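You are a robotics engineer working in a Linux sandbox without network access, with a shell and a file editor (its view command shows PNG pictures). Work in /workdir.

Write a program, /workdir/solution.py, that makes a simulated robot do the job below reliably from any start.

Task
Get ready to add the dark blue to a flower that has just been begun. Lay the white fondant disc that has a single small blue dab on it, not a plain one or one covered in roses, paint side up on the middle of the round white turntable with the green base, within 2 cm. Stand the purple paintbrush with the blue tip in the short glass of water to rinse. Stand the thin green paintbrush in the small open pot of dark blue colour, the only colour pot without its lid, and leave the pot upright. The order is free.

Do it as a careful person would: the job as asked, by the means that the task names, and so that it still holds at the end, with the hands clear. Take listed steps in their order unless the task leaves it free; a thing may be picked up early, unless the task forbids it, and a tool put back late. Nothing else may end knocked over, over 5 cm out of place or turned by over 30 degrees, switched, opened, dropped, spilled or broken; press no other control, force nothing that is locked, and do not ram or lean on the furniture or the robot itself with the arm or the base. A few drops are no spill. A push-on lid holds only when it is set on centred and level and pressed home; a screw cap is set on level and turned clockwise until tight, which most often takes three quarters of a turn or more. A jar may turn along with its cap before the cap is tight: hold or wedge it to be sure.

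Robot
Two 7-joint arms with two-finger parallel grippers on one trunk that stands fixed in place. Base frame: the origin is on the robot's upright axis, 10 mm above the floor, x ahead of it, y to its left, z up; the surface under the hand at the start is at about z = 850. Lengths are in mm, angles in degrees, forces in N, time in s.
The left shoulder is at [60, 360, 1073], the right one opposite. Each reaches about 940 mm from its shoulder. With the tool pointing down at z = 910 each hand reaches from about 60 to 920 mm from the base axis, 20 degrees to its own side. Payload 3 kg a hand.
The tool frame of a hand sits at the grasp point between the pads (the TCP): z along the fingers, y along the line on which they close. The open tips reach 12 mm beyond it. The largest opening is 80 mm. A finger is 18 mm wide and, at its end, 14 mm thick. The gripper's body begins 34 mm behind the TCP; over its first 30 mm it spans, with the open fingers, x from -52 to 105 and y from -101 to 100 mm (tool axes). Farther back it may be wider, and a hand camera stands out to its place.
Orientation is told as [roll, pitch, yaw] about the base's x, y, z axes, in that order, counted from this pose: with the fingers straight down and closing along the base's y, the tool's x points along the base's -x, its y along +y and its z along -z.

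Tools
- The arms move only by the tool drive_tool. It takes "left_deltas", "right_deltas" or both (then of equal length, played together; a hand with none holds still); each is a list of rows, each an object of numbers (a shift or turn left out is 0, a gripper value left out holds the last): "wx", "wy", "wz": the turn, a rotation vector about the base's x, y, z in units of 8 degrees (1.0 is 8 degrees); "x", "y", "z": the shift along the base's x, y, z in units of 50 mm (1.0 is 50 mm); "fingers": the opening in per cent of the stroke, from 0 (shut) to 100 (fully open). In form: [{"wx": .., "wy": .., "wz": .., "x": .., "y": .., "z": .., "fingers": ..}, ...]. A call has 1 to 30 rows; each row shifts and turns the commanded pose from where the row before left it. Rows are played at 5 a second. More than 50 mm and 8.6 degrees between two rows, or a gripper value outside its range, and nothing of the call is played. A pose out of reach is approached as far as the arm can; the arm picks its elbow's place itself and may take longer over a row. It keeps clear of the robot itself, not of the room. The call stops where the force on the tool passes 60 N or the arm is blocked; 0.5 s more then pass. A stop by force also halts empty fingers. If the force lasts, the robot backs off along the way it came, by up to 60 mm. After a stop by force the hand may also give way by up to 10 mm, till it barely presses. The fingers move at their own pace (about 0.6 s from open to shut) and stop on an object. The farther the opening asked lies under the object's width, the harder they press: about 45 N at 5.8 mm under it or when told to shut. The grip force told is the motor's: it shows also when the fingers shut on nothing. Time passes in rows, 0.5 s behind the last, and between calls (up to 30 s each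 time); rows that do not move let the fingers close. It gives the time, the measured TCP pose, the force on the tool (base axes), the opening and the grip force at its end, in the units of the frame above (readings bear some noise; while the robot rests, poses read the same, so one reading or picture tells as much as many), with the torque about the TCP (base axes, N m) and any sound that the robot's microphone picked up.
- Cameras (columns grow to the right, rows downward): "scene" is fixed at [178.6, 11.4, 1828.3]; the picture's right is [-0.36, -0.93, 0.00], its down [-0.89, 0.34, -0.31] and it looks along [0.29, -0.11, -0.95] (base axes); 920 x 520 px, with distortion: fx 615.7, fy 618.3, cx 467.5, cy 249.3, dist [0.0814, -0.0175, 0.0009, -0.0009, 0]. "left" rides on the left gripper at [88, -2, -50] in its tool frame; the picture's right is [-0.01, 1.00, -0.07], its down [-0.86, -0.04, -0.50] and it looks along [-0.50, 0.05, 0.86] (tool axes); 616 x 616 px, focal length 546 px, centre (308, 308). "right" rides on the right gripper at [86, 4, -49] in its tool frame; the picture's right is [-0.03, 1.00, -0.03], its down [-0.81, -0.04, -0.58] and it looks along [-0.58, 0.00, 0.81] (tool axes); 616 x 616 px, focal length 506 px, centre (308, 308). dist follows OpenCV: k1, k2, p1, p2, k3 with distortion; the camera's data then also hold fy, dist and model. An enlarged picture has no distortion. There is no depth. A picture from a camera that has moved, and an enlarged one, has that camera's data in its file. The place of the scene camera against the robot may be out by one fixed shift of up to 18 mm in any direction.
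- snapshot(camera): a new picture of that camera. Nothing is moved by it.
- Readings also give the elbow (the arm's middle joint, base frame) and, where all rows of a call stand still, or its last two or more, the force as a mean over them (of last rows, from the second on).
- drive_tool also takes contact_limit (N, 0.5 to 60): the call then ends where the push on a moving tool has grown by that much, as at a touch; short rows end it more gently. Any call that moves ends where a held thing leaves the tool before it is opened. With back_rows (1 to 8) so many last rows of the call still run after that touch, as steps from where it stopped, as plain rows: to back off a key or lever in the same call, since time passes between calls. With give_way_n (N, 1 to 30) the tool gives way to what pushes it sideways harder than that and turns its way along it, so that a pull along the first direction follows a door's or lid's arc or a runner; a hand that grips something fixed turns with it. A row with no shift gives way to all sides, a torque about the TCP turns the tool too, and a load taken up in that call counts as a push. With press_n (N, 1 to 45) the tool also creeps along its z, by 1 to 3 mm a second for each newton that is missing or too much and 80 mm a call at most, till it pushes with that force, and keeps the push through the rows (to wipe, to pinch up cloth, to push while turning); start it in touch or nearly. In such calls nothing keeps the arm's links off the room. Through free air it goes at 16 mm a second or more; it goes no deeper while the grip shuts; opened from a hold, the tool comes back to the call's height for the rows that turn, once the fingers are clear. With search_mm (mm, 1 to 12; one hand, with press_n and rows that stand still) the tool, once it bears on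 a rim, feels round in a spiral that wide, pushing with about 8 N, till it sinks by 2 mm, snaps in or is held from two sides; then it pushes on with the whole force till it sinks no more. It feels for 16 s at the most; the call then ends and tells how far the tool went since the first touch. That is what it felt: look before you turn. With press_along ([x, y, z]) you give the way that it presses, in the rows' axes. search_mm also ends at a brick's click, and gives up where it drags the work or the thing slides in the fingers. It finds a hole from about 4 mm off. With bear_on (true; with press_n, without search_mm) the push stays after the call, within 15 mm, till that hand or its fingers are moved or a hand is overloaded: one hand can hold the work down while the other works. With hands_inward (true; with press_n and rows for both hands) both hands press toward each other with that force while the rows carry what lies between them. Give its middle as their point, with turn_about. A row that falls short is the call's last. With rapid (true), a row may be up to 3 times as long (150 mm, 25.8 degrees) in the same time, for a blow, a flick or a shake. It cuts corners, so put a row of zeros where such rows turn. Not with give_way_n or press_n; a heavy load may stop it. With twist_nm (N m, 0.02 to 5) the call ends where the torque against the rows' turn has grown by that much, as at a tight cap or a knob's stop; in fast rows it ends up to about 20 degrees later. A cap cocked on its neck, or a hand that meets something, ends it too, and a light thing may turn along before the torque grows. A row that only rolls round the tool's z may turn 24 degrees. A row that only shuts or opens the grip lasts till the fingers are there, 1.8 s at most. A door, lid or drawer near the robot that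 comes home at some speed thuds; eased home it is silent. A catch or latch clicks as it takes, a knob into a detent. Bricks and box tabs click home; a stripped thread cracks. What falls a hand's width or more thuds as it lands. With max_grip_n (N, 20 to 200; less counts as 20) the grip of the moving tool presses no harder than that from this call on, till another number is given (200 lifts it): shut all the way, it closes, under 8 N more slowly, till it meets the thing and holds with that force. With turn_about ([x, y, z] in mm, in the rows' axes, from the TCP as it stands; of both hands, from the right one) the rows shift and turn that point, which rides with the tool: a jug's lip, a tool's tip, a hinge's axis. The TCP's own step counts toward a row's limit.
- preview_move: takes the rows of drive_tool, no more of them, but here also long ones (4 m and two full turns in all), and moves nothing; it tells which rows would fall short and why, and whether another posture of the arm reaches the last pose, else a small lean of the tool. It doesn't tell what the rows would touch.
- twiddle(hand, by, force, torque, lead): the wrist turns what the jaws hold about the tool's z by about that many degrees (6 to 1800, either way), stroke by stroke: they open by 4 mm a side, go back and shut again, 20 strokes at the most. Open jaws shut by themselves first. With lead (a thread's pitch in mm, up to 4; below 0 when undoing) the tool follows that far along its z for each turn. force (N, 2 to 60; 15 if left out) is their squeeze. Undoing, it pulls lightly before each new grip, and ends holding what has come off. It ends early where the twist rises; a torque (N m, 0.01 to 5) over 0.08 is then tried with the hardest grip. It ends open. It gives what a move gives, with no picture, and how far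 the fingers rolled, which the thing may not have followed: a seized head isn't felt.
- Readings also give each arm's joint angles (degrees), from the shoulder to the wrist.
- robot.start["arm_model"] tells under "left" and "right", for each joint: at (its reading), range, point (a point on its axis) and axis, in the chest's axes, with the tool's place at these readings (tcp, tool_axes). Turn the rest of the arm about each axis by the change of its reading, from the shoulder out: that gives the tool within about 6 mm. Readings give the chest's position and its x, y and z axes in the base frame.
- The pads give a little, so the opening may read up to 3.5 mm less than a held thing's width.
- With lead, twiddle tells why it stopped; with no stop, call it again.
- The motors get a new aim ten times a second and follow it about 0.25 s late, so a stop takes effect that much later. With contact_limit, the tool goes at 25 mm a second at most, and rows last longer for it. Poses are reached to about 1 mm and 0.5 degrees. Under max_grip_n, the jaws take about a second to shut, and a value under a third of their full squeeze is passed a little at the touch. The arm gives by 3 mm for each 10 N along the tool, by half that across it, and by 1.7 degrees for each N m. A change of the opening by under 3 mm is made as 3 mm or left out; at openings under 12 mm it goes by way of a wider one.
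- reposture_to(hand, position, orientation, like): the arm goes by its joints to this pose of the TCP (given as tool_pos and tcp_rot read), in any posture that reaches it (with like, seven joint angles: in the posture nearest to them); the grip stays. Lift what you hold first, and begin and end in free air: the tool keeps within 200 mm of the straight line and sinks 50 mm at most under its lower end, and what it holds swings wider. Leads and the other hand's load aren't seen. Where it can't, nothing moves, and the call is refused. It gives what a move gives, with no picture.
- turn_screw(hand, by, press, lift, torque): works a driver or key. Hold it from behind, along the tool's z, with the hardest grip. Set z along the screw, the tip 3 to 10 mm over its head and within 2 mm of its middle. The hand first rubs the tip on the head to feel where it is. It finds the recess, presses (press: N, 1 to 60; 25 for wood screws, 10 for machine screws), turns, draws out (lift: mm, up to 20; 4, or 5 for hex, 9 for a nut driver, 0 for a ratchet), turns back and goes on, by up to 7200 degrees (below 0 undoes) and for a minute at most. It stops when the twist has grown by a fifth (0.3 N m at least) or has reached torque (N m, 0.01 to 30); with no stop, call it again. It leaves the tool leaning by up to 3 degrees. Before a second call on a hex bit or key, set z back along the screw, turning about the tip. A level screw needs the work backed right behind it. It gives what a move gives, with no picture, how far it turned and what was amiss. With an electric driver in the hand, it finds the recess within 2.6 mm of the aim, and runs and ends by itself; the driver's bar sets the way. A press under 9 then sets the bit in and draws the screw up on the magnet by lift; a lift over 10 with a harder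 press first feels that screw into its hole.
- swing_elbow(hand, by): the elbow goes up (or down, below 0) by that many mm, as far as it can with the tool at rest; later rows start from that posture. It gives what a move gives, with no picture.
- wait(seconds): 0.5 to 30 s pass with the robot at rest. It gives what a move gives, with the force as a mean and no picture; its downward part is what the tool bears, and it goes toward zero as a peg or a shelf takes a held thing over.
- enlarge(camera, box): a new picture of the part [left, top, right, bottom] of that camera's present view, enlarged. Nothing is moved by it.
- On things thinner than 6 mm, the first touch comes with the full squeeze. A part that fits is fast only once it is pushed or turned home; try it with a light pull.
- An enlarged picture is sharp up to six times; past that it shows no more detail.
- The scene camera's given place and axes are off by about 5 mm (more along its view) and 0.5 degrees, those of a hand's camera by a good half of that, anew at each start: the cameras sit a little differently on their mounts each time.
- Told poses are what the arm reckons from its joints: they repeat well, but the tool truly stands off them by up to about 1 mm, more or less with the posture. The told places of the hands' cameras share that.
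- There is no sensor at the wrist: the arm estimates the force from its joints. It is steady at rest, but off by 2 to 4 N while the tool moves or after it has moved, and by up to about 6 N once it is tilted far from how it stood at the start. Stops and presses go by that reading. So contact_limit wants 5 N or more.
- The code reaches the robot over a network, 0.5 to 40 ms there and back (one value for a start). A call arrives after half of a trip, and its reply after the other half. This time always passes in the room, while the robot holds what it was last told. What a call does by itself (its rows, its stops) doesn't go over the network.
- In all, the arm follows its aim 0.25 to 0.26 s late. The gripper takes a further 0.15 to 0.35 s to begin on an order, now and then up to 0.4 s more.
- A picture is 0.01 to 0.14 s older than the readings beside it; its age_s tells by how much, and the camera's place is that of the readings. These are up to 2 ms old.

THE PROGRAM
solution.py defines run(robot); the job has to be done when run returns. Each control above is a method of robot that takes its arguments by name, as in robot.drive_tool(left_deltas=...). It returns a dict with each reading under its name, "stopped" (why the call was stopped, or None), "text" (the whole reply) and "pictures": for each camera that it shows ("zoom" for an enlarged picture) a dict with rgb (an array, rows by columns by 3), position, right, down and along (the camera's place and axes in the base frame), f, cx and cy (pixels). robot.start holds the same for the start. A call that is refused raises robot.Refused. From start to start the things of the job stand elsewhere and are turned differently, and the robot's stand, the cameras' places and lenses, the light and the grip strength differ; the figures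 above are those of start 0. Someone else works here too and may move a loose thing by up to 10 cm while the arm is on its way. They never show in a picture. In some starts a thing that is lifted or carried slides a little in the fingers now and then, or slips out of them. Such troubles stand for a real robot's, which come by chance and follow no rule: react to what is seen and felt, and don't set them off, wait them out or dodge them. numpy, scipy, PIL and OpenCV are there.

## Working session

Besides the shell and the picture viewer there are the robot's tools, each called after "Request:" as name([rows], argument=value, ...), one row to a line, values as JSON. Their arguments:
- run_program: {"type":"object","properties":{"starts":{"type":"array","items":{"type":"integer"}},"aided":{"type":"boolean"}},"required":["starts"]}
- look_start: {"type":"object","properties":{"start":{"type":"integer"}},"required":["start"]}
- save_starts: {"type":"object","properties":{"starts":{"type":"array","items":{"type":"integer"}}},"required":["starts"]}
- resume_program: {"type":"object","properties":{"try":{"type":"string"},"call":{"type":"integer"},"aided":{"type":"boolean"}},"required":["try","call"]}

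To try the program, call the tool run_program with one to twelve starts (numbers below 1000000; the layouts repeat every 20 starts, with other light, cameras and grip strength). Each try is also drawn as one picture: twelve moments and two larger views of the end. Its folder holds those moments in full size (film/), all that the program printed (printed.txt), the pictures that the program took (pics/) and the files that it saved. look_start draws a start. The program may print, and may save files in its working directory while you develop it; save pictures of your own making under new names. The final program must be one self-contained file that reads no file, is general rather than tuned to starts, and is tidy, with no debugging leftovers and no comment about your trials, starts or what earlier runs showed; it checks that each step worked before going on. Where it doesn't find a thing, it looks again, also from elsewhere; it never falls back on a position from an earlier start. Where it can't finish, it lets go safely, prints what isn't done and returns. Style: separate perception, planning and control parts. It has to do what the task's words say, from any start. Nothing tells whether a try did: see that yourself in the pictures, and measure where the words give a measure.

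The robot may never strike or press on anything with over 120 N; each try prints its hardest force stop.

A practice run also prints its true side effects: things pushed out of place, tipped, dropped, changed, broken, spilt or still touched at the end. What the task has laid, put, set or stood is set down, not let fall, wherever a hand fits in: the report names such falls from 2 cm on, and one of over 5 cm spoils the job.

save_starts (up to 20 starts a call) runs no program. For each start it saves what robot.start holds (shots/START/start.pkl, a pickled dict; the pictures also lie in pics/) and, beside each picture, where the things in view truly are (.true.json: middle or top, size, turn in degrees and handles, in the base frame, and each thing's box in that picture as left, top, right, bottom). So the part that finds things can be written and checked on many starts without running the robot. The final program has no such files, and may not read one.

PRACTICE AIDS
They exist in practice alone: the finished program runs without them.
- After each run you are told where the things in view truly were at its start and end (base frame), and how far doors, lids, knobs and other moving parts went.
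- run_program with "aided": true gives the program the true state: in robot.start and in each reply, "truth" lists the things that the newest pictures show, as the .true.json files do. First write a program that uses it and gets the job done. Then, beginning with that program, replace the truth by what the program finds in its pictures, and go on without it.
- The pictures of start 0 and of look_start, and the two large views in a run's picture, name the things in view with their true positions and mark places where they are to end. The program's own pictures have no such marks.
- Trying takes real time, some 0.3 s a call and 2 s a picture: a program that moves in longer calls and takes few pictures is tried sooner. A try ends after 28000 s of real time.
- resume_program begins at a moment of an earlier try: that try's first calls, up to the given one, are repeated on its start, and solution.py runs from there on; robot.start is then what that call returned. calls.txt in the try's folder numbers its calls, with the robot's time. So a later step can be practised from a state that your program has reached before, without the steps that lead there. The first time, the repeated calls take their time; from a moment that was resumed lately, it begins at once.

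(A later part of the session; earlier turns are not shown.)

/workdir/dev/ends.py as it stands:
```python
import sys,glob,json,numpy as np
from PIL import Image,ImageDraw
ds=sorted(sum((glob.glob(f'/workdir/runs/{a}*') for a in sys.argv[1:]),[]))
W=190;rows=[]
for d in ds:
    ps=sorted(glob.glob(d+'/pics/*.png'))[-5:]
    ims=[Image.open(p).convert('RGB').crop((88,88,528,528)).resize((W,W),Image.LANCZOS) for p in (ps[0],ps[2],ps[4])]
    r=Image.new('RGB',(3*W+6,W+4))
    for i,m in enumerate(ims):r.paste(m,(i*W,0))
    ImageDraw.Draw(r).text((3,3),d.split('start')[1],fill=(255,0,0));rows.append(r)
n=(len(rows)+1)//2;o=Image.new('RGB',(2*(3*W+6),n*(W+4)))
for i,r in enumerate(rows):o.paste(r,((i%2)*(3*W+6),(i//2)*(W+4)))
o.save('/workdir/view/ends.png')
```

View /workdir/view/nuh.png

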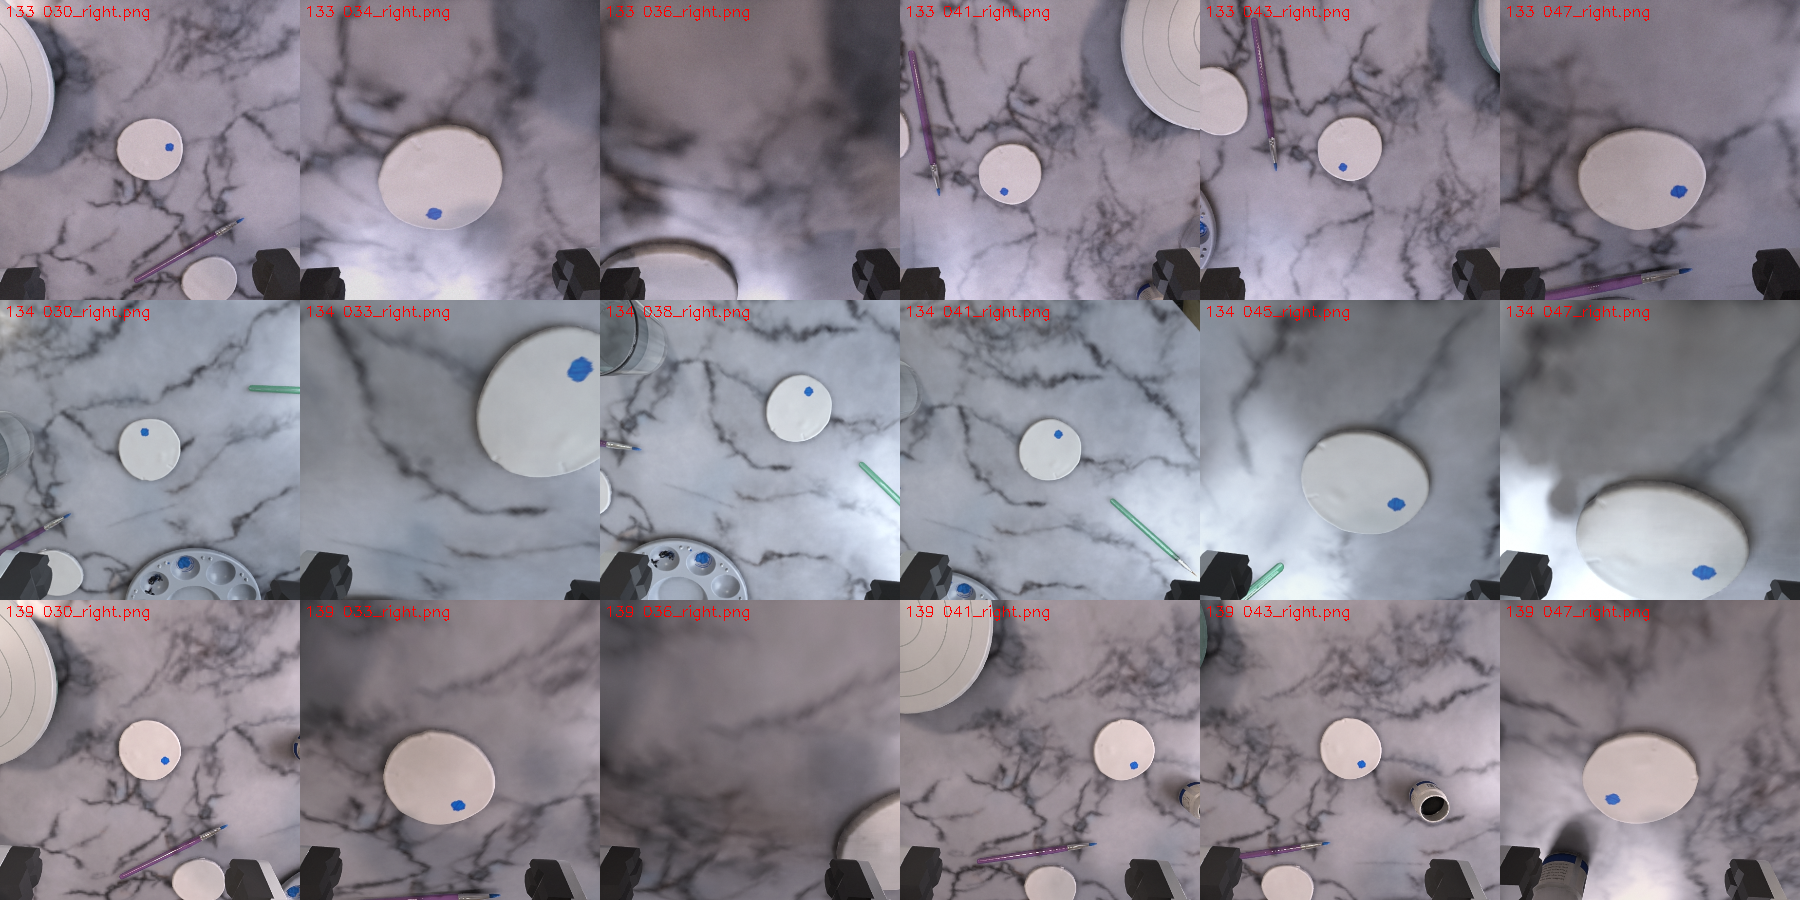

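Request:
run_program(starts=[140,141,142,143,144,145,146,147,148,149])

```text
start 140: the program ran to its end; ended at 249 s after 137 calls; force stops 0; side effects: none; picture: runs/043_start140/film.png
truly, at the start (base frame, mm): part-painted topper middle [546.0, 40.0, 853.0], turned 44.0 degrees; turntable top top [472.0, -321.0, 900.0], turned -90.0 degrees; purple paintbrush middle [664.0, -121.0, 854.0], turned -57.0 degrees; water glass middle [481.0, -58.0, 890.0], turned -179.0 degrees; green liner brush middle [474.0, 205.0, 854.0], turned -90.0 degrees; gel colour pot middle [404.0, -39.0, 868.0], turned 111.0 degrees; turntable plate middle [472.0, -321.0, 895.0], turned to 0.0 degrees (shut 0.0, open 360.0); fondant lump middle [628.0, 318.0, 861.0]; orange wash brush middle [638.0, -424.0, 854.0], turned 179.0 degrees; pink dusting brush middle [644.0, -469.0, 854.0], turned 175.0 degrees; fondant rolling pin middle [670.0, 412.0, 863.0], turned -87.0 degrees; cocktail stick middle [751.0, 287.0, 855.0], turned -23.0 degrees; cocktail stick middle [763.0, 282.0, 855.0], turned -23.0 degrees; stick dish middle [769.0, 280.0, 855.0], turned -113.0 degrees; cocktail stick middle [774.0, 277.0, 855.0], turned -24.0 degrees; paint palette middle [724.0, 86.0, 858.0], turned -69.0 degrees
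truly, at the end (base frame, mm): part-painted topper middle [473.0, -320.0, 903.0], turned 40.0 degrees; turntable top top [472.0, -321.0, 900.0], turned -90.0 degrees; purple paintbrush middle [499.0, -64.0, 920.0], turned 168.0 degrees; water glass middle [481.0, -58.0, 890.0], turned -179.0 degrees; green liner brush middle [393.0, -62.0, 915.0], turned 57.0 degrees; gel colour pot middle [405.0, -37.0, 868.0], turned 111.0 degrees; turntable plate middle [472.0, -321.0, 895.0], turned to -0.1 degrees (shut 0.0, open 360.0); icing turntable middle [472.0, -321.0, 869.0], turned -90.0 degrees
truly, parts that move: turntable plate turns from 0 (shut) to 360 (open) degrees: 0 at the start, -0.1 to 0.1 on the way, -0.1 at the end
dabbed disc: the dabbed disc is not under the hand
Done: dabbed disc to turntable
Done: purple brush to water glass
Done: green brush to open colour pot

start 141: the program ran to its end; ended at 250 s after 139 calls; force stops 0; side effects: none; picture: runs/043_start141/film.png
truly, at the start (base frame, mm): part-painted topper middle [529.0, 24.0, 854.0], turned 60.0 degrees; turntable top top [450.0, -329.0, 902.0], turned -91.0 degrees; purple paintbrush middle [643.0, -129.0, 856.0], turned -57.0 degrees; water glass middle [393.0, -102.0, 892.0], turned 155.0 degrees; green liner brush middle [456.0, 197.0, 856.0], turned -91.0 degrees; gel colour pot middle [374.0, 17.0, 870.0], turned 155.0 degrees; turntable plate middle [450.0, -329.0, 896.0], turned to -0.0 degrees (shut 0.0, open 360.0); paint palette middle [712.0, 80.0, 859.0], turned -120.0 degrees; fondant lump middle [611.0, 310.0, 863.0]; cocktail stick middle [720.0, 262.0, 857.0], turned 10.0 degrees; cocktail stick middle [733.0, 265.0, 857.0], turned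 11.0 degrees; stick dish middle [739.0, 266.0, 856.0], turned -80.0 degrees; cocktail stick middle [745.0, 267.0, 857.0], turned 10.0 degrees; cocktail stick middle [759.0, 269.0, 857.0], turned 12.0 degrees; plain topper middle [690.0, -95.0, 854.0], turned -103.0 degrees; orange wash brush middle [615.0, -432.0, 856.0], turned 178.0 degrees
truly, at the end (base frame, mm): part-painted topper middle [451.0, -329.0, 904.0], turned 64.0 degrees; turntable top top [450.0, -329.0, 902.0], turned -91.0 degrees; purple paintbrush middle [410.0, -109.0, 921.0], turned 164.0 degrees; water glass middle [393.0, -102.0, 892.0], turned 155.0 degrees; green liner brush middle [355.0, 32.0, 917.0], turned -44.0 degrees; gel colour pot middle [376.0, 14.0, 870.0], turned 154.0 degrees; turntable plate middle [450.0, -329.0, 896.0], turned to -0.0 degrees (shut 0.0, open 360.0); icing turntable middle [450.0, -329.0, 871.0], turned -91.0 degrees
truly, parts that move: turntable plate turns from 0 (shut) to 360 (open) degrees: -0 at the start, -0 to -0 on the way, -0 at the end
dabbed disc: the dabbed disc is not under the hand
Done: dabbed disc to turntable
Done: purple brush to water glass
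Done: green brush to open colour pot

start 142: the program ran to its end; ended at 297 s after 153 calls; force stops 0; side effects: none; picture: runs/043_start142/film.png
truly, at the start (base frame, mm): part-painted topper middle [540.0, -24.0, 855.0], turned 171.0 degrees; turntable top top [496.0, -275.0, 902.0], turned -92.0 degrees; purple paintbrush middle [695.0, -81.0, 856.0], turned -59.0 degrees; water glass middle [657.0, -221.0, 892.0], turned 50.0 degrees; green liner brush middle [517.0, 251.0, 856.0], turned -92.0 degrees; gel colour pot middle [580.0, 76.0, 870.0], turned -126.0 degrees; turntable plate middle [496.0, -275.0, 897.0], turned to 0.0 degrees (shut 0.0, open 360.0); paint palette middle [770.0, 130.0, 860.0], turned -44.0 degrees; cocktail stick middle [758.0, 306.0, 857.0], turned -34.0 degrees; fondant lump middle [675.0, 359.0, 863.0]; cocktail stick middle [769.0, 298.0, 857.0], turned -34.0 degrees; cocktail stick middle [779.0, 291.0, 857.0], turned -35.0 degrees; stick dish middle [774.0, 295.0, 857.0], turned -124.0 degrees; cocktail stick middle [791.0, 283.0, 857.0], turned -33.0 degrees; orange wash brush middle [659.0, -383.0, 856.0], turned 177.0 degrees; fondant rolling pin middle [720.0, 454.0, 864.0], turned 91.0 degrees
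truly, at the end (base frame, mm): part-painted topper middle [495.0, -275.0, 905.0], turned 142.0 degrees; turntable top top [496.0, -275.0, 902.0], turned -92.0 degrees; purple paintbrush middle [666.0, -237.0, 922.0], turned 115.0 degrees; water glass middle [657.0, -221.0, 892.0], turned 50.0 degrees; green liner brush middle [580.0, 51.0, 917.0], turned 71.0 degrees; gel colour pot middle [581.0, 79.0, 870.0], turned -128.0 degrees; turntable plate middle [496.0, -275.0, 897.0], turned to 0.2 degrees (shut 0.0, open 360.0); icing turntable middle [496.0, -275.0, 871.0], turned -92.0 degrees
truly, parts that move: turntable plate turns from 0 (shut) to 360 (open) degrees: 0 at the start, 0 to 0.2 on the way, 0.2 at the end; table fan vanes turns from 0 (shut) to 180 (open) degrees: 0 at the start, 0 to 0 on the way, 0 at the end
Done: dabbed disc to turntable
Done: purple brush to water glass
Done: green brush to open colour pot

start 143: the program ran to its end; ended at 235 s after 130 calls; force stops 0; side effects: none; picture: runs/043_start143/film.png
truly, at the start (base frame, mm): part-painted topper middle [606.0, 120.0, 857.0], turned -2.0 degrees; turntable top top [490.0, -297.0, 905.0], turned -89.0 degrees; purple paintbrush middle [678.0, -92.0, 859.0], turned -56.0 degrees; water glass middle [371.0, -92.0, 895.0], turned 62.0 degrees; green liner brush middle [481.0, 229.0, 859.0], turned -89.0 degrees; gel colour pot middle [384.0, -211.0, 873.0], turned 71.0 degrees; turntable plate middle [490.0, -297.0, 899.0], turned to -0.0 degrees (shut 0.0, open 360.0); fondant lump middle [633.0, 346.0, 866.0]; icing turntable middle [490.0, -297.0, 874.0], turned -89.0 degrees; cocktail stick middle [732.0, 322.0, 860.0], turned -4.0 degrees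; cocktail stick middle [747.0, 321.0, 860.0], turned -3.0 degrees; cocktail stick middle [762.0, 320.0, 860.0], turned -5.0 degrees; stick dish middle [755.0, 320.0, 860.0], turned -94.0 degrees; orange wash brush middle [658.0, -395.0, 859.0], turned 180.0 degrees; paint palette middle [747.0, 122.0, 862.0], turned -76.0 degrees; cocktail stick middle [778.0, 319.0, 860.0], turned -3.0 degrees
truly, at the end (base frame, mm): part-painted topper middle [493.0, -298.0, 907.0], turned -2.0 degrees; turntable top top [490.0, -297.0, 905.0], turned -89.0 degrees; purple paintbrush middle [363.0, -74.0, 925.0], turned -40.0 degrees; water glass middle [371.0, -92.0, 895.0], turned 62.0 degrees; green liner brush middle [361.0, -226.0, 916.0], turned 57.0 degrees; gel colour pot middle [384.0, -210.0, 873.0], turned 72.0 degrees; turntable plate middle [490.0, -297.0, 899.0], turned to 0.2 degrees (shut 0.0, open 360.0); icing turntable middle [490.0, -297.0, 874.0], turned -89.0 degrees
truly, parts that move: turntable plate turns from 0 (shut) to 360 (open) degrees: -0 at the start, -0 to 0.2 on the way, 0.2 at the end
Done: dabbed disc to turntable
Done: purple brush to water glass
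Done: green brush to open colour pot

start 144: the program ran to its end; ended at 269 s after 154 calls; force stops 0; side effects: none; picture: runs/043_start144/film.png
truly, at the start (base frame, mm): part-painted topper middle [498.0, 109.0, 866.0], turned 74.0 degrees; turntable top top [501.0, -292.0, 914.0], turned -85.0 degrees; purple paintbrush middle [675.0, -76.0, 868.0], turned -52.0 degrees; water glass middle [495.0, -101.0, 904.0], turned -20.0 degrees; green liner brush middle [458.0, 232.0, 868.0], turned -85.0 degrees; gel colour pot middle [323.0, 181.0, 882.0], turned 59.0 degrees; turntable plate middle [501.0, -292.0, 909.0], turned to -0.0 degrees (shut 0.0, open 360.0); icing turntable middle [501.0, -292.0, 883.0], turned -85.0 degrees; orange wash brush middle [675.0, -379.0, 868.0], turned -176.0 degrees; fondant lump middle [602.0, 359.0, 875.0]; pink dusting brush middle [685.0, -424.0, 868.0], turned 180.0 degrees; gold dust pan middle [785.0, -183.0, 871.0], turned -68.0 degrees; fondant rolling pin middle [634.0, 461.0, 877.0], turned 98.0 degrees; purple lid middle [864.0, -197.0, 898.0], turned -74.0 degrees; cocktail stick middle [732.0, 317.0, 869.0], turned 6.0 degrees; red lid middle [891.0, -253.0, 898.0], turned -95.0 degrees
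truly, at the end (base frame, mm): part-painted topper middle [501.0, -290.0, 916.0], turned 72.0 degrees; turntable top top [501.0, -292.0, 914.0], turned -85.0 degrees; purple paintbrush middle [510.0, -107.0, 931.0], turned -174.0 degrees; water glass middle [495.0, -101.0, 904.0], turned -20.0 degrees; green liner brush middle [296.0, 188.0, 928.0], turned -34.0 degrees; gel colour pot middle [324.0, 180.0, 882.0], turned 58.0 degrees; turntable plate middle [501.0, -292.0, 909.0], turned to -0.0 degrees (shut 0.0, open 360.0); icing turntable middle [501.0, -292.0, 883.0], turned -85.0 degrees
truly, parts that move: turntable plate turns from 0 (shut) to 360 (open) degrees: -0 at the start, -0 to -0 on the way, -0 at the end
dabbed disc: the dabbed disc is not under the hand
dabbed disc: the dabbed disc has left the fingers
Done: dabbed disc to turntable
Done: purple brush to water glass
Done: green brush to open colour pot

start 145: the program ran to its end; ended at 234 s after 133 calls; force stops 0; side effects: none; picture: runs/043_start145/film.png
truly, at the start (base frame, mm): part-painted topper middle [590.0, 62.0, 864.0], turned 27.0 degrees; turntable top top [531.0, -270.0, 912.0], turned -90.0 degrees; purple paintbrush middle [723.0, -70.0, 866.0], turned -57.0 degrees; water glass middle [555.0, -140.0, 902.0], turned -53.0 degrees; green liner brush middle [535.0, 256.0, 866.0], turned -90.0 degrees; gel colour pot middle [382.0, 248.0, 880.0], turned 131.0 degrees; turntable plate middle [531.0, -270.0, 907.0], turned to -0.0 degrees (shut 0.0, open 360.0); fondant lump middle [690.0, 369.0, 873.0]; orange wash brush middle [696.0, -373.0, 866.0], turned 179.0 degrees; pink dusting brush middle [701.0, -419.0, 866.0], turned 174.0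 degrees
truly, at the end (base frame, mm): part-painted topper middle [529.0, -271.0, 914.0], turned 43.0 degrees; turntable top top [531.0, -270.0, 912.0], turned -90.0 degrees; purple paintbrush middle [569.0, -152.0, 932.0], turned 137.0 degrees; water glass middle [555.0, -140.0, 902.0], turned -53.0 degrees; green liner brush middle [358.0, 250.0, 927.0], turned 5.0 degrees; gel colour pot middle [385.0, 248.0, 880.0], turned 131.0 degrees; turntable plate middle [531.0, -270.0, 907.0], turned to 0.3 degrees (shut 0.0, open 360.0); icing turntable middle [531.0, -270.0, 881.0], turned -90.0 degrees
truly, parts that move: turntable plate turns from 0 (shut) to 360 (open) degrees: -0 at the start, -0.2 to 0.3 on the way, 0.3 at the end
Done: dabbed disc to turntable
Done: purple brush to water glass
Done: green brush to open colour pot

start 146: the program ran to its end; ended at 227 s after 127 calls; force stops 0; side effects: none; picture: runs/043_start146/film.png
truly, at the start (base frame, mm): part-painted topper middle [511.0, 113.0, 870.0], turned 110.0 degrees; turntable top top [564.0, -229.0, 917.0], turned -85.0 degrees; purple paintbrush middle [735.0, -11.0, 871.0], turned -51.0 degrees; water glass middle [610.0, -42.0, 907.0], turned 35.0 degrees; green liner brush middle [515.0, 295.0, 871.0], turned -85.0 degrees; gel colour pot middle [618.0, 273.0, 885.0], turned -152.0 degrees; turntable plate middle [564.0, -229.0, 912.0], turned to -0.0 degrees (shut 0.0, open 360.0); icing turntable middle [564.0, -229.0, 886.0], turned -85.0 degrees; orange wash brush middle [739.0, -314.0, 871.0], turned -176.0 degrees; pink dusting brush middle [749.0, -359.0, 871.0], turned -180.0 degrees; gold dust pan middle [842.0, -92.0, 874.0], turned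 -30.0 degrees; fondant lump middle [657.0, 423.0, 879.0]; purple lid middle [926.0, -130.0, 901.0], turned -73.0 degrees; plain topper middle [768.0, 25.0, 870.0], turned -117.0 degrees; red lid middle [953.0, -185.0, 901.0], turned -94.0 degrees; gel colour pot middle [926.0, -130.0, 885.0], turned -73.0 degrees
truly, at the end (base frame, mm): part-painted topper middle [564.0, -230.0, 920.0], turned 110.0 degrees; turntable top top [564.0, -229.0, 917.0], turned -85.0 degrees; purple paintbrush middle [602.0, -25.0, 937.0], turned -56.0 degrees; water glass middle [610.0, -42.0, 907.0], turned 35.0 degrees; green liner brush middle [623.0, 247.0, 929.0], turned 97.0 degrees; gel colour pot middle [618.0, 276.0, 885.0], turned -152.0 degrees; turntable plate middle [564.0, -229.0, 912.0], turned to -0.3 degrees (shut 0.0, open 360.0)
truly, parts that move: turntable plate turns from 0 (shut) to 360 (open) degrees: -0 at the start, -0.3 to 0.1 on the way, -0.3 at the end
Done: dabbed disc to turntable
Done: purple brush to water glass
Done: green brush to open colour pot

start 147: the program ran to its end; ended at 237 s after 132 calls; force stops 0; side effects: none; picture: runs/043_start147/film.png
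truly, at the start (base frame, mm): part-painted topper middle [498.0, 47.0, 863.0], turned 6.0 degrees; turntable top top [464.0, -348.0, 911.0], turned -93.0 degrees; purple paintbrush middle [664.0, -155.0, 865.0], turned -59.0 degrees; water glass middle [630.0, -362.0, 901.0], turned -179.0 degrees; green liner brush middle [488.0, 178.0, 865.0], turned -93.0 degrees; gel colour pot middle [482.0, -51.0, 879.0], turned 157.0 degrees; turntable plate middle [464.0, -348.0, 906.0], turned to -0.0 degrees (shut 0.0, open 360.0); orange wash brush middle [626.0, -456.0, 865.0], turned 176.0 degrees; pink dusting brush middle [630.0, -502.0, 865.0], turned 172.0 degrees; gold dust pan middle [728.0, -322.0, 867.0], turned -77.0 degrees; cupcake middle [574.0, -688.0, 892.0]; paint palette middle [741.0, 57.0, 868.0], turned -85.0 degrees; cupcake middle [669.0, -689.0, 892.0]; purple lid middle [837.0, -299.0, 895.0], turned -81.0 degrees; red lid middle [856.0, -358.0, 895.0], turned -102.0 degrees; plain topper middle [707.0, -121.0, 863.0], turned -106.0 degrees
truly, at the end (base frame, mm): part-painted topper middle [465.0, -343.0, 913.0], turned 6.0 degrees; turntable top top [464.0, -348.0, 911.0], turned -93.0 degrees; purple paintbrush middle [640.0, -378.0, 931.0], turned 117.0 degrees; water glass middle [630.0, -362.0, 901.0], turned -179.0 degrees; green liner brush middle [479.0, -76.0, 922.0], turned 67.0 degrees; gel colour pot middle [483.0, -48.0, 879.0], turned 155.0 degrees; turntable plate middle [464.0, -348.0, 906.0], turned to -0.1 degrees (shut 0.0, open 360.0); icing turntable middle [464.0, -348.0, 880.0], turned -93.0 degrees
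truly, parts that move: turntable plate turns from 0 (shut) to 360 (open) degrees: -0 at the start, -0.1 to -0 on the way, -0.1 at the end
Done: dabbed disc to turntable
Done: purple brush to water glass
Done: green brush to open colour pot

start 148: the program ran to its end; ended at 244 s after 131 calls; force stops 0; side effects: none; picture: runs/043_start148/film.png
truly, at the start (base frame, mm): part-painted topper middle [558.0, -5.0, 854.0], turned -5.0 degrees; turntable top top [493.0, -314.0, 902.0], turned -93.0 degrees; purple paintbrush middle [694.0, -123.0, 856.0], turned -60.0 degrees; water glass middle [429.0, -78.0, 892.0], turned 5.0 degrees; green liner brush middle [521.0, 212.0, 856.0], turned -93.0 degrees; gel colour pot middle [365.0, -166.0, 870.0], turned 76.0 degrees; turntable plate middle [493.0, -314.0, 896.0], turned to -0.0 degrees (shut 0.0, open 360.0); orange wash brush middle [654.0, -424.0, 856.0], turned 176.0 degrees; pink dusting brush middle [657.0, -470.0, 856.0], turned 172.0 degrees; paint palette middle [773.0, 67.0, 859.0], turned -100.0 degrees; gold dust pan middle [783.0, -309.0, 858.0], turned -51.0 degrees; cupcake middle [600.0, -655.0, 883.0]; fondant lump middle [680.0, 318.0, 863.0]; cupcake middle [695.0, -657.0, 883.0]; purple lid middle [865.0, -268.0, 886.0], turned -82.0 degrees; plain topper middle [735.0, -94.0, 854.0], turned -63.0 degrees
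truly, at the end (base frame, mm): part-painted topper middle [492.0, -314.0, 904.0], turned -5.0 degrees; turntable top top [493.0, -314.0, 902.0], turned -93.0 degrees; purple paintbrush middle [446.0, -85.0, 921.0], turned 155.0 degrees; water glass middle [429.0, -78.0, 892.0], turned 5.0 degrees; green liner brush middle [339.0, -167.0, 916.0], turned -14.0 degrees; gel colour pot middle [367.0, -165.0, 870.0], turned 77.0 degrees; turntable plate middle [493.0, -314.0, 896.0], turned to 0.5 degrees (shut 0.0, open 360.0); icing turntable middle [493.0, -314.0, 871.0], turned -93.0 degrees
truly, parts that move: turntable plate turns from 0 (shut) to 360 (open) degrees: -0 at the start, -0 to 0.5 on the way, 0.5 at the end
Done: dabbed disc to turntable
Done: purple brush to water glass
Done: green brush to open colour pot

start 149: the program ran to its end; ended at 236 s after 129 calls; force stops 0; side effects: none; picture: runs/043_start149/film.png
truly, at the start (base frame, mm): part-painted topper middle [625.0, 20.0, 872.0], turned -83.0 degrees; turntable top top [443.0, -280.0, 919.0], turned -92.0 degrees; purple paintbrush middle [641.0, -86.0, 873.0], turned -59.0 degrees; water glass middle [517.0, -44.0, 909.0], turned -23.0 degrees; green liner brush middle [461.0, 245.0, 873.0], turned -92.0 degrees; gel colour pot middle [300.0, -136.0, 887.0], turned 62.0 degrees; turntable plate middle [443.0, -280.0, 914.0], turned to 0.0 degrees (shut 0.0, open 360.0); icing turntable middle [443.0, -280.0, 888.0], turned -92.0 degrees; orange wash brush middle [606.0, -387.0, 873.0], turned 177.0 degrees; pink dusting brush middle [610.0, -433.0, 873.0], turned 173.0 degrees; fondant lump middle [619.0, 355.0, 880.0]; gold dust pan middle [732.0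, -245.0, 876.0], turned -47.0 degrees; paint palette middle [713.0, 122.0, 877.0], turned -58.0 degrees; cocktail stick middle [718.0, 293.0, 874.0], turned 22.0 degrees; purple lid middle [815.0, -228.0, 903.0], turned -81.0 degrees; cocktail stick middle [732.0, 299.0, 874.0], turned 22.0 degrees
truly, at the end (base frame, mm): part-painted topper middle [445.0, -280.0, 922.0], turned -83.0 degrees; turntable top top [443.0, -280.0, 919.0], turned -92.0 degrees; purple paintbrush middle [535.0, -51.0, 939.0], turned 165.0 degrees; water glass middle [517.0, -44.0, 909.0], turned -23.0 degrees; green liner brush middle [288.0, -159.0, 933.0], turned 64.0 degrees; gel colour pot middle [301.0, -135.0, 887.0], turned 61.0 degrees; turntable plate middle [443.0, -280.0, 914.0], turned to 0.0 degrees (shut 0.0, open 360.0); icing turntable middle [443.0, -280.0, 888.0], turned -92.0 degrees
truly, parts that move: turntable plate turns from 0 (shut) to 360 (open) degrees: 0 at the start, 0 to 0.1 on the way, 0 at the end
Done: dabbed disc to turntable
Done: purple brush to water glass
Done: green brush to open colour pot
```

```bash
cd /workdir && cmp solution.py dev/final_v2.py && cmp solution.py runs/043_start149/solution.py && echo "same file as tested" && cd dev && python ends.py 043
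```

```text
same file as tested
```

View /workdir/view/ends.png

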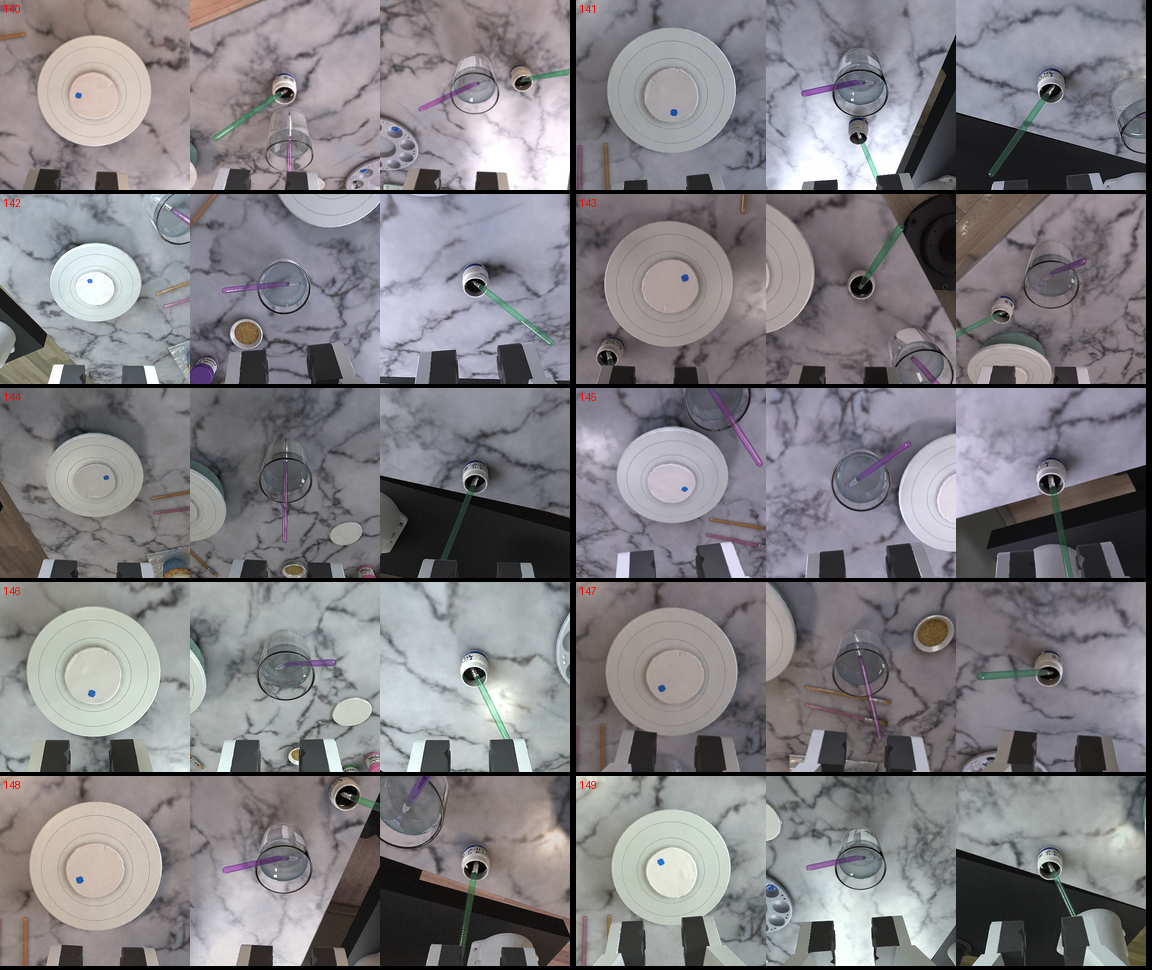

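```bash
cd /workdir && python - <<'E'
import glob,cv2,numpy as np,os,ast,re,collections
rows=[]
for run,s,skip in (('043',140,0),('043',141,0),('043',144,0),('043',144,7),('042',134,6)):
    fs=sorted(glob.glob(f'runs/{run}_start{s}/pics/*.png'))
    i=[k for k,f in enumerate(fs) if 'scene' in f][1]+skip
    ims=[]
    for f in fs[i+1:i+8]:
        im=cv2.resize(cv2.imread(f),(220,220)); cv2.putText(im,f'{s} '+os.path.basename(f),(4,16),0,0.5,(0,0,255),1); ims.append(im)
    rows.append(np.hstack(ims))
cv2.imwrite('view/nuh2.png',np.vstack(rows))
src=open('solution.py').read(); t=ast.parse(src)
names=set()
for n in ast.walk(t):
    if isinstance(n,(ast.FunctionDef,ast.ClassDef)): names.add(n.name)
    elif isinstance(n,ast.Name) and isinstance(n.ctx,ast.Store): names.add(n.id)
    elif isinstance(n,ast.alias): names.add(n.asname or n.name)
c=collections.Counter(re.findall(r'\w+',src))
print('used once:',[n for n in names if c[n]<2]); print('prints:',len(re.findall(r'\bprint\(',src)))
E
```

```text
used once: ['__matmul__']
prints: 3
```

View /workdir/view/nuh2.png

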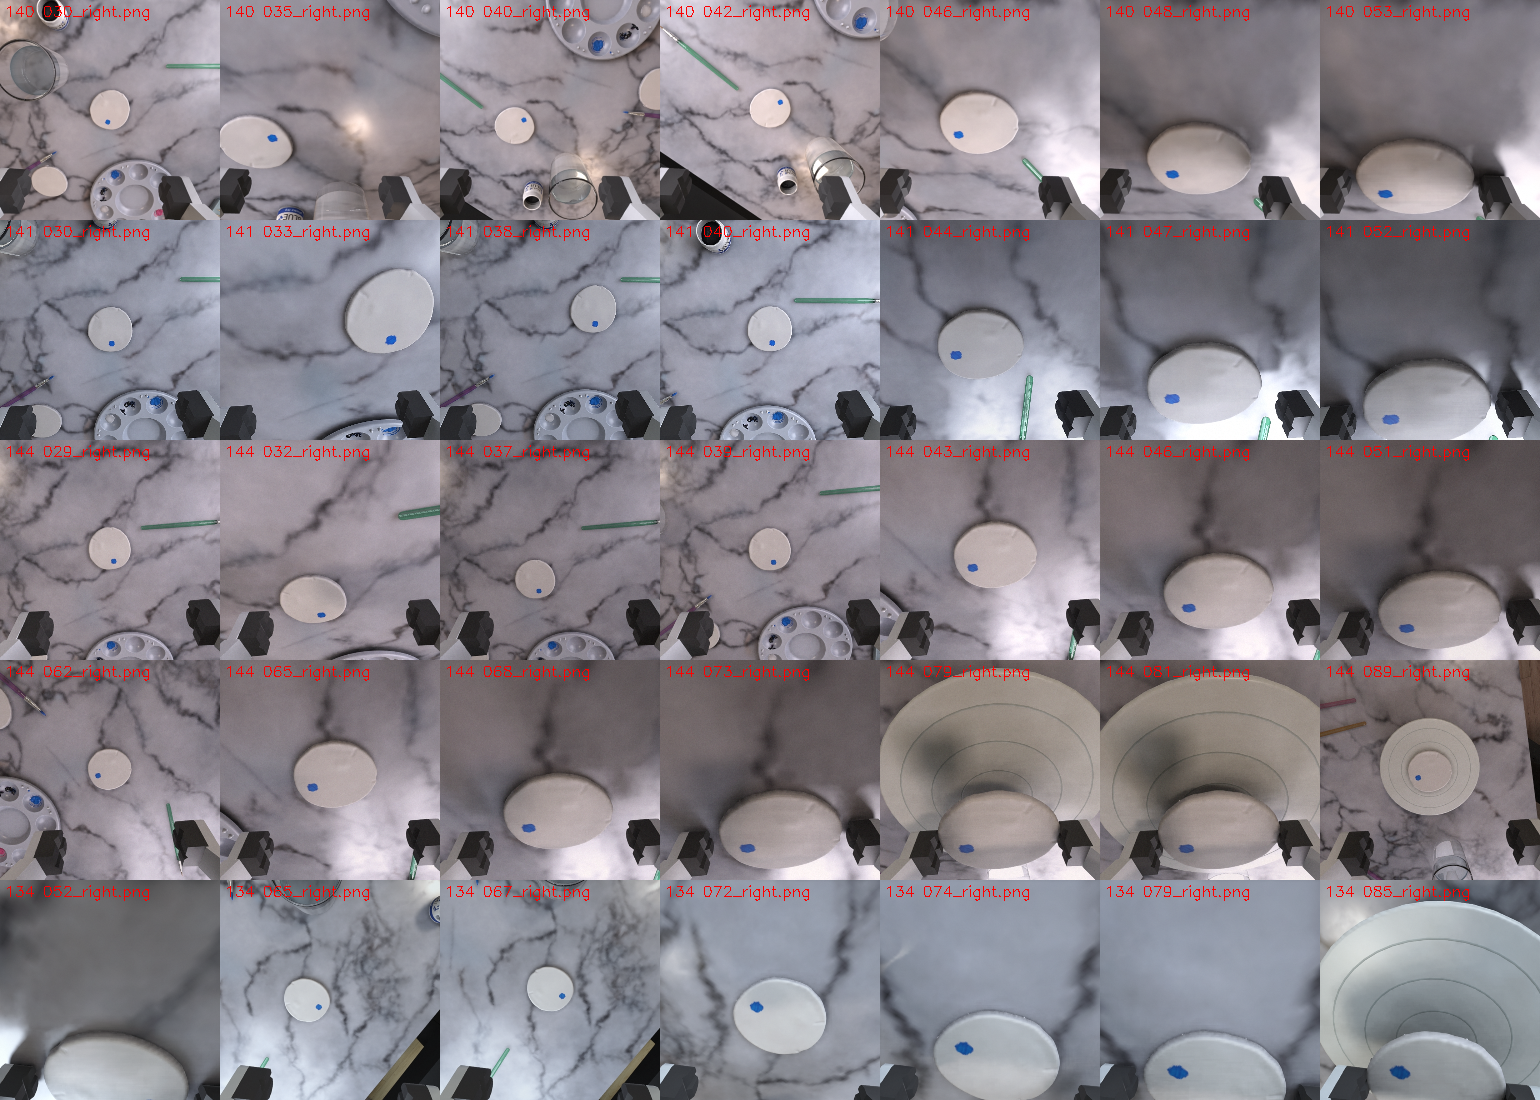

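View /workdir/runs/043_start144/film.png

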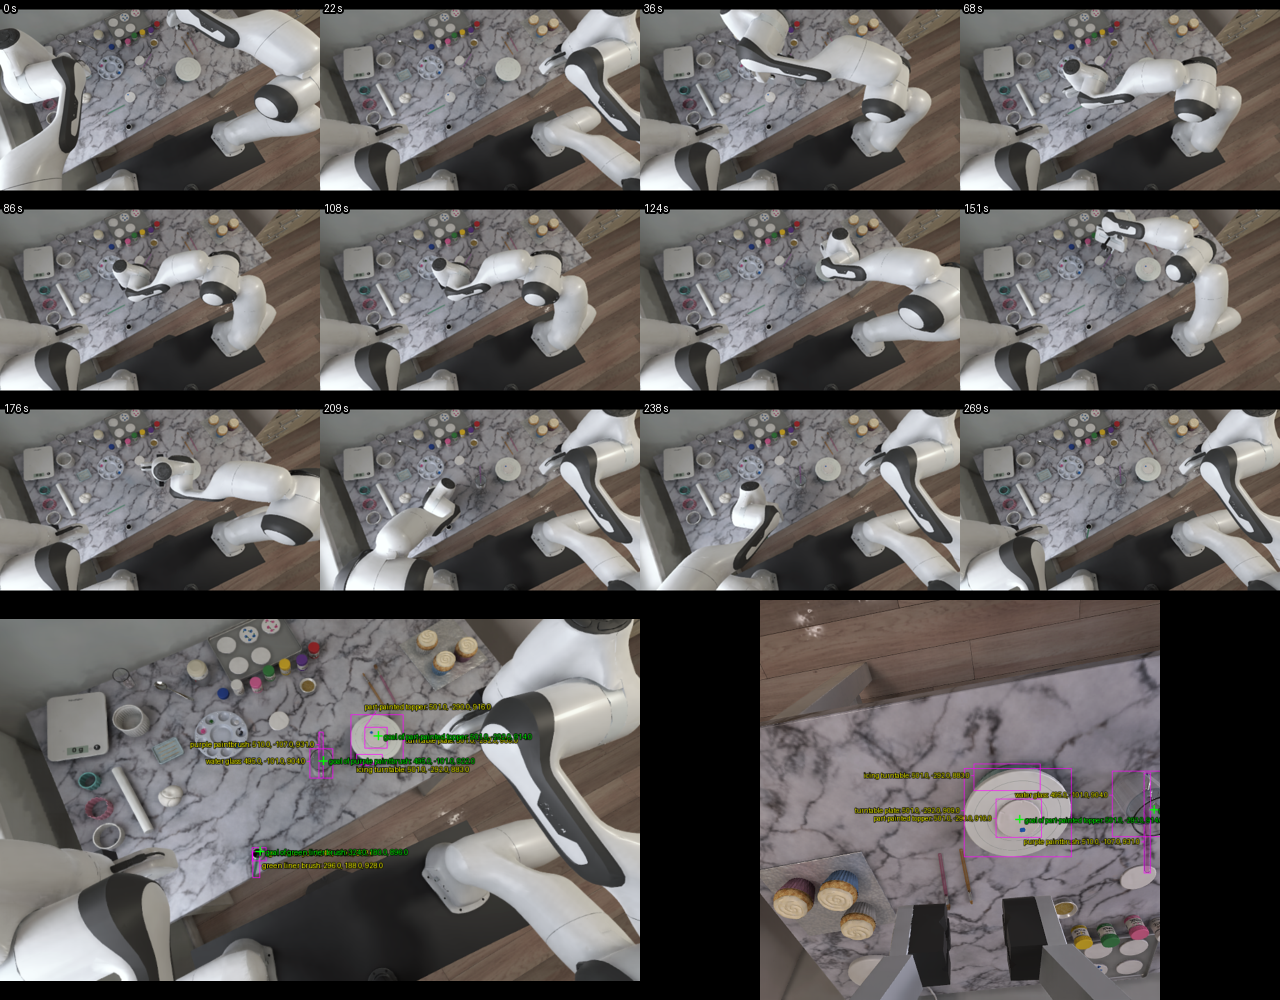

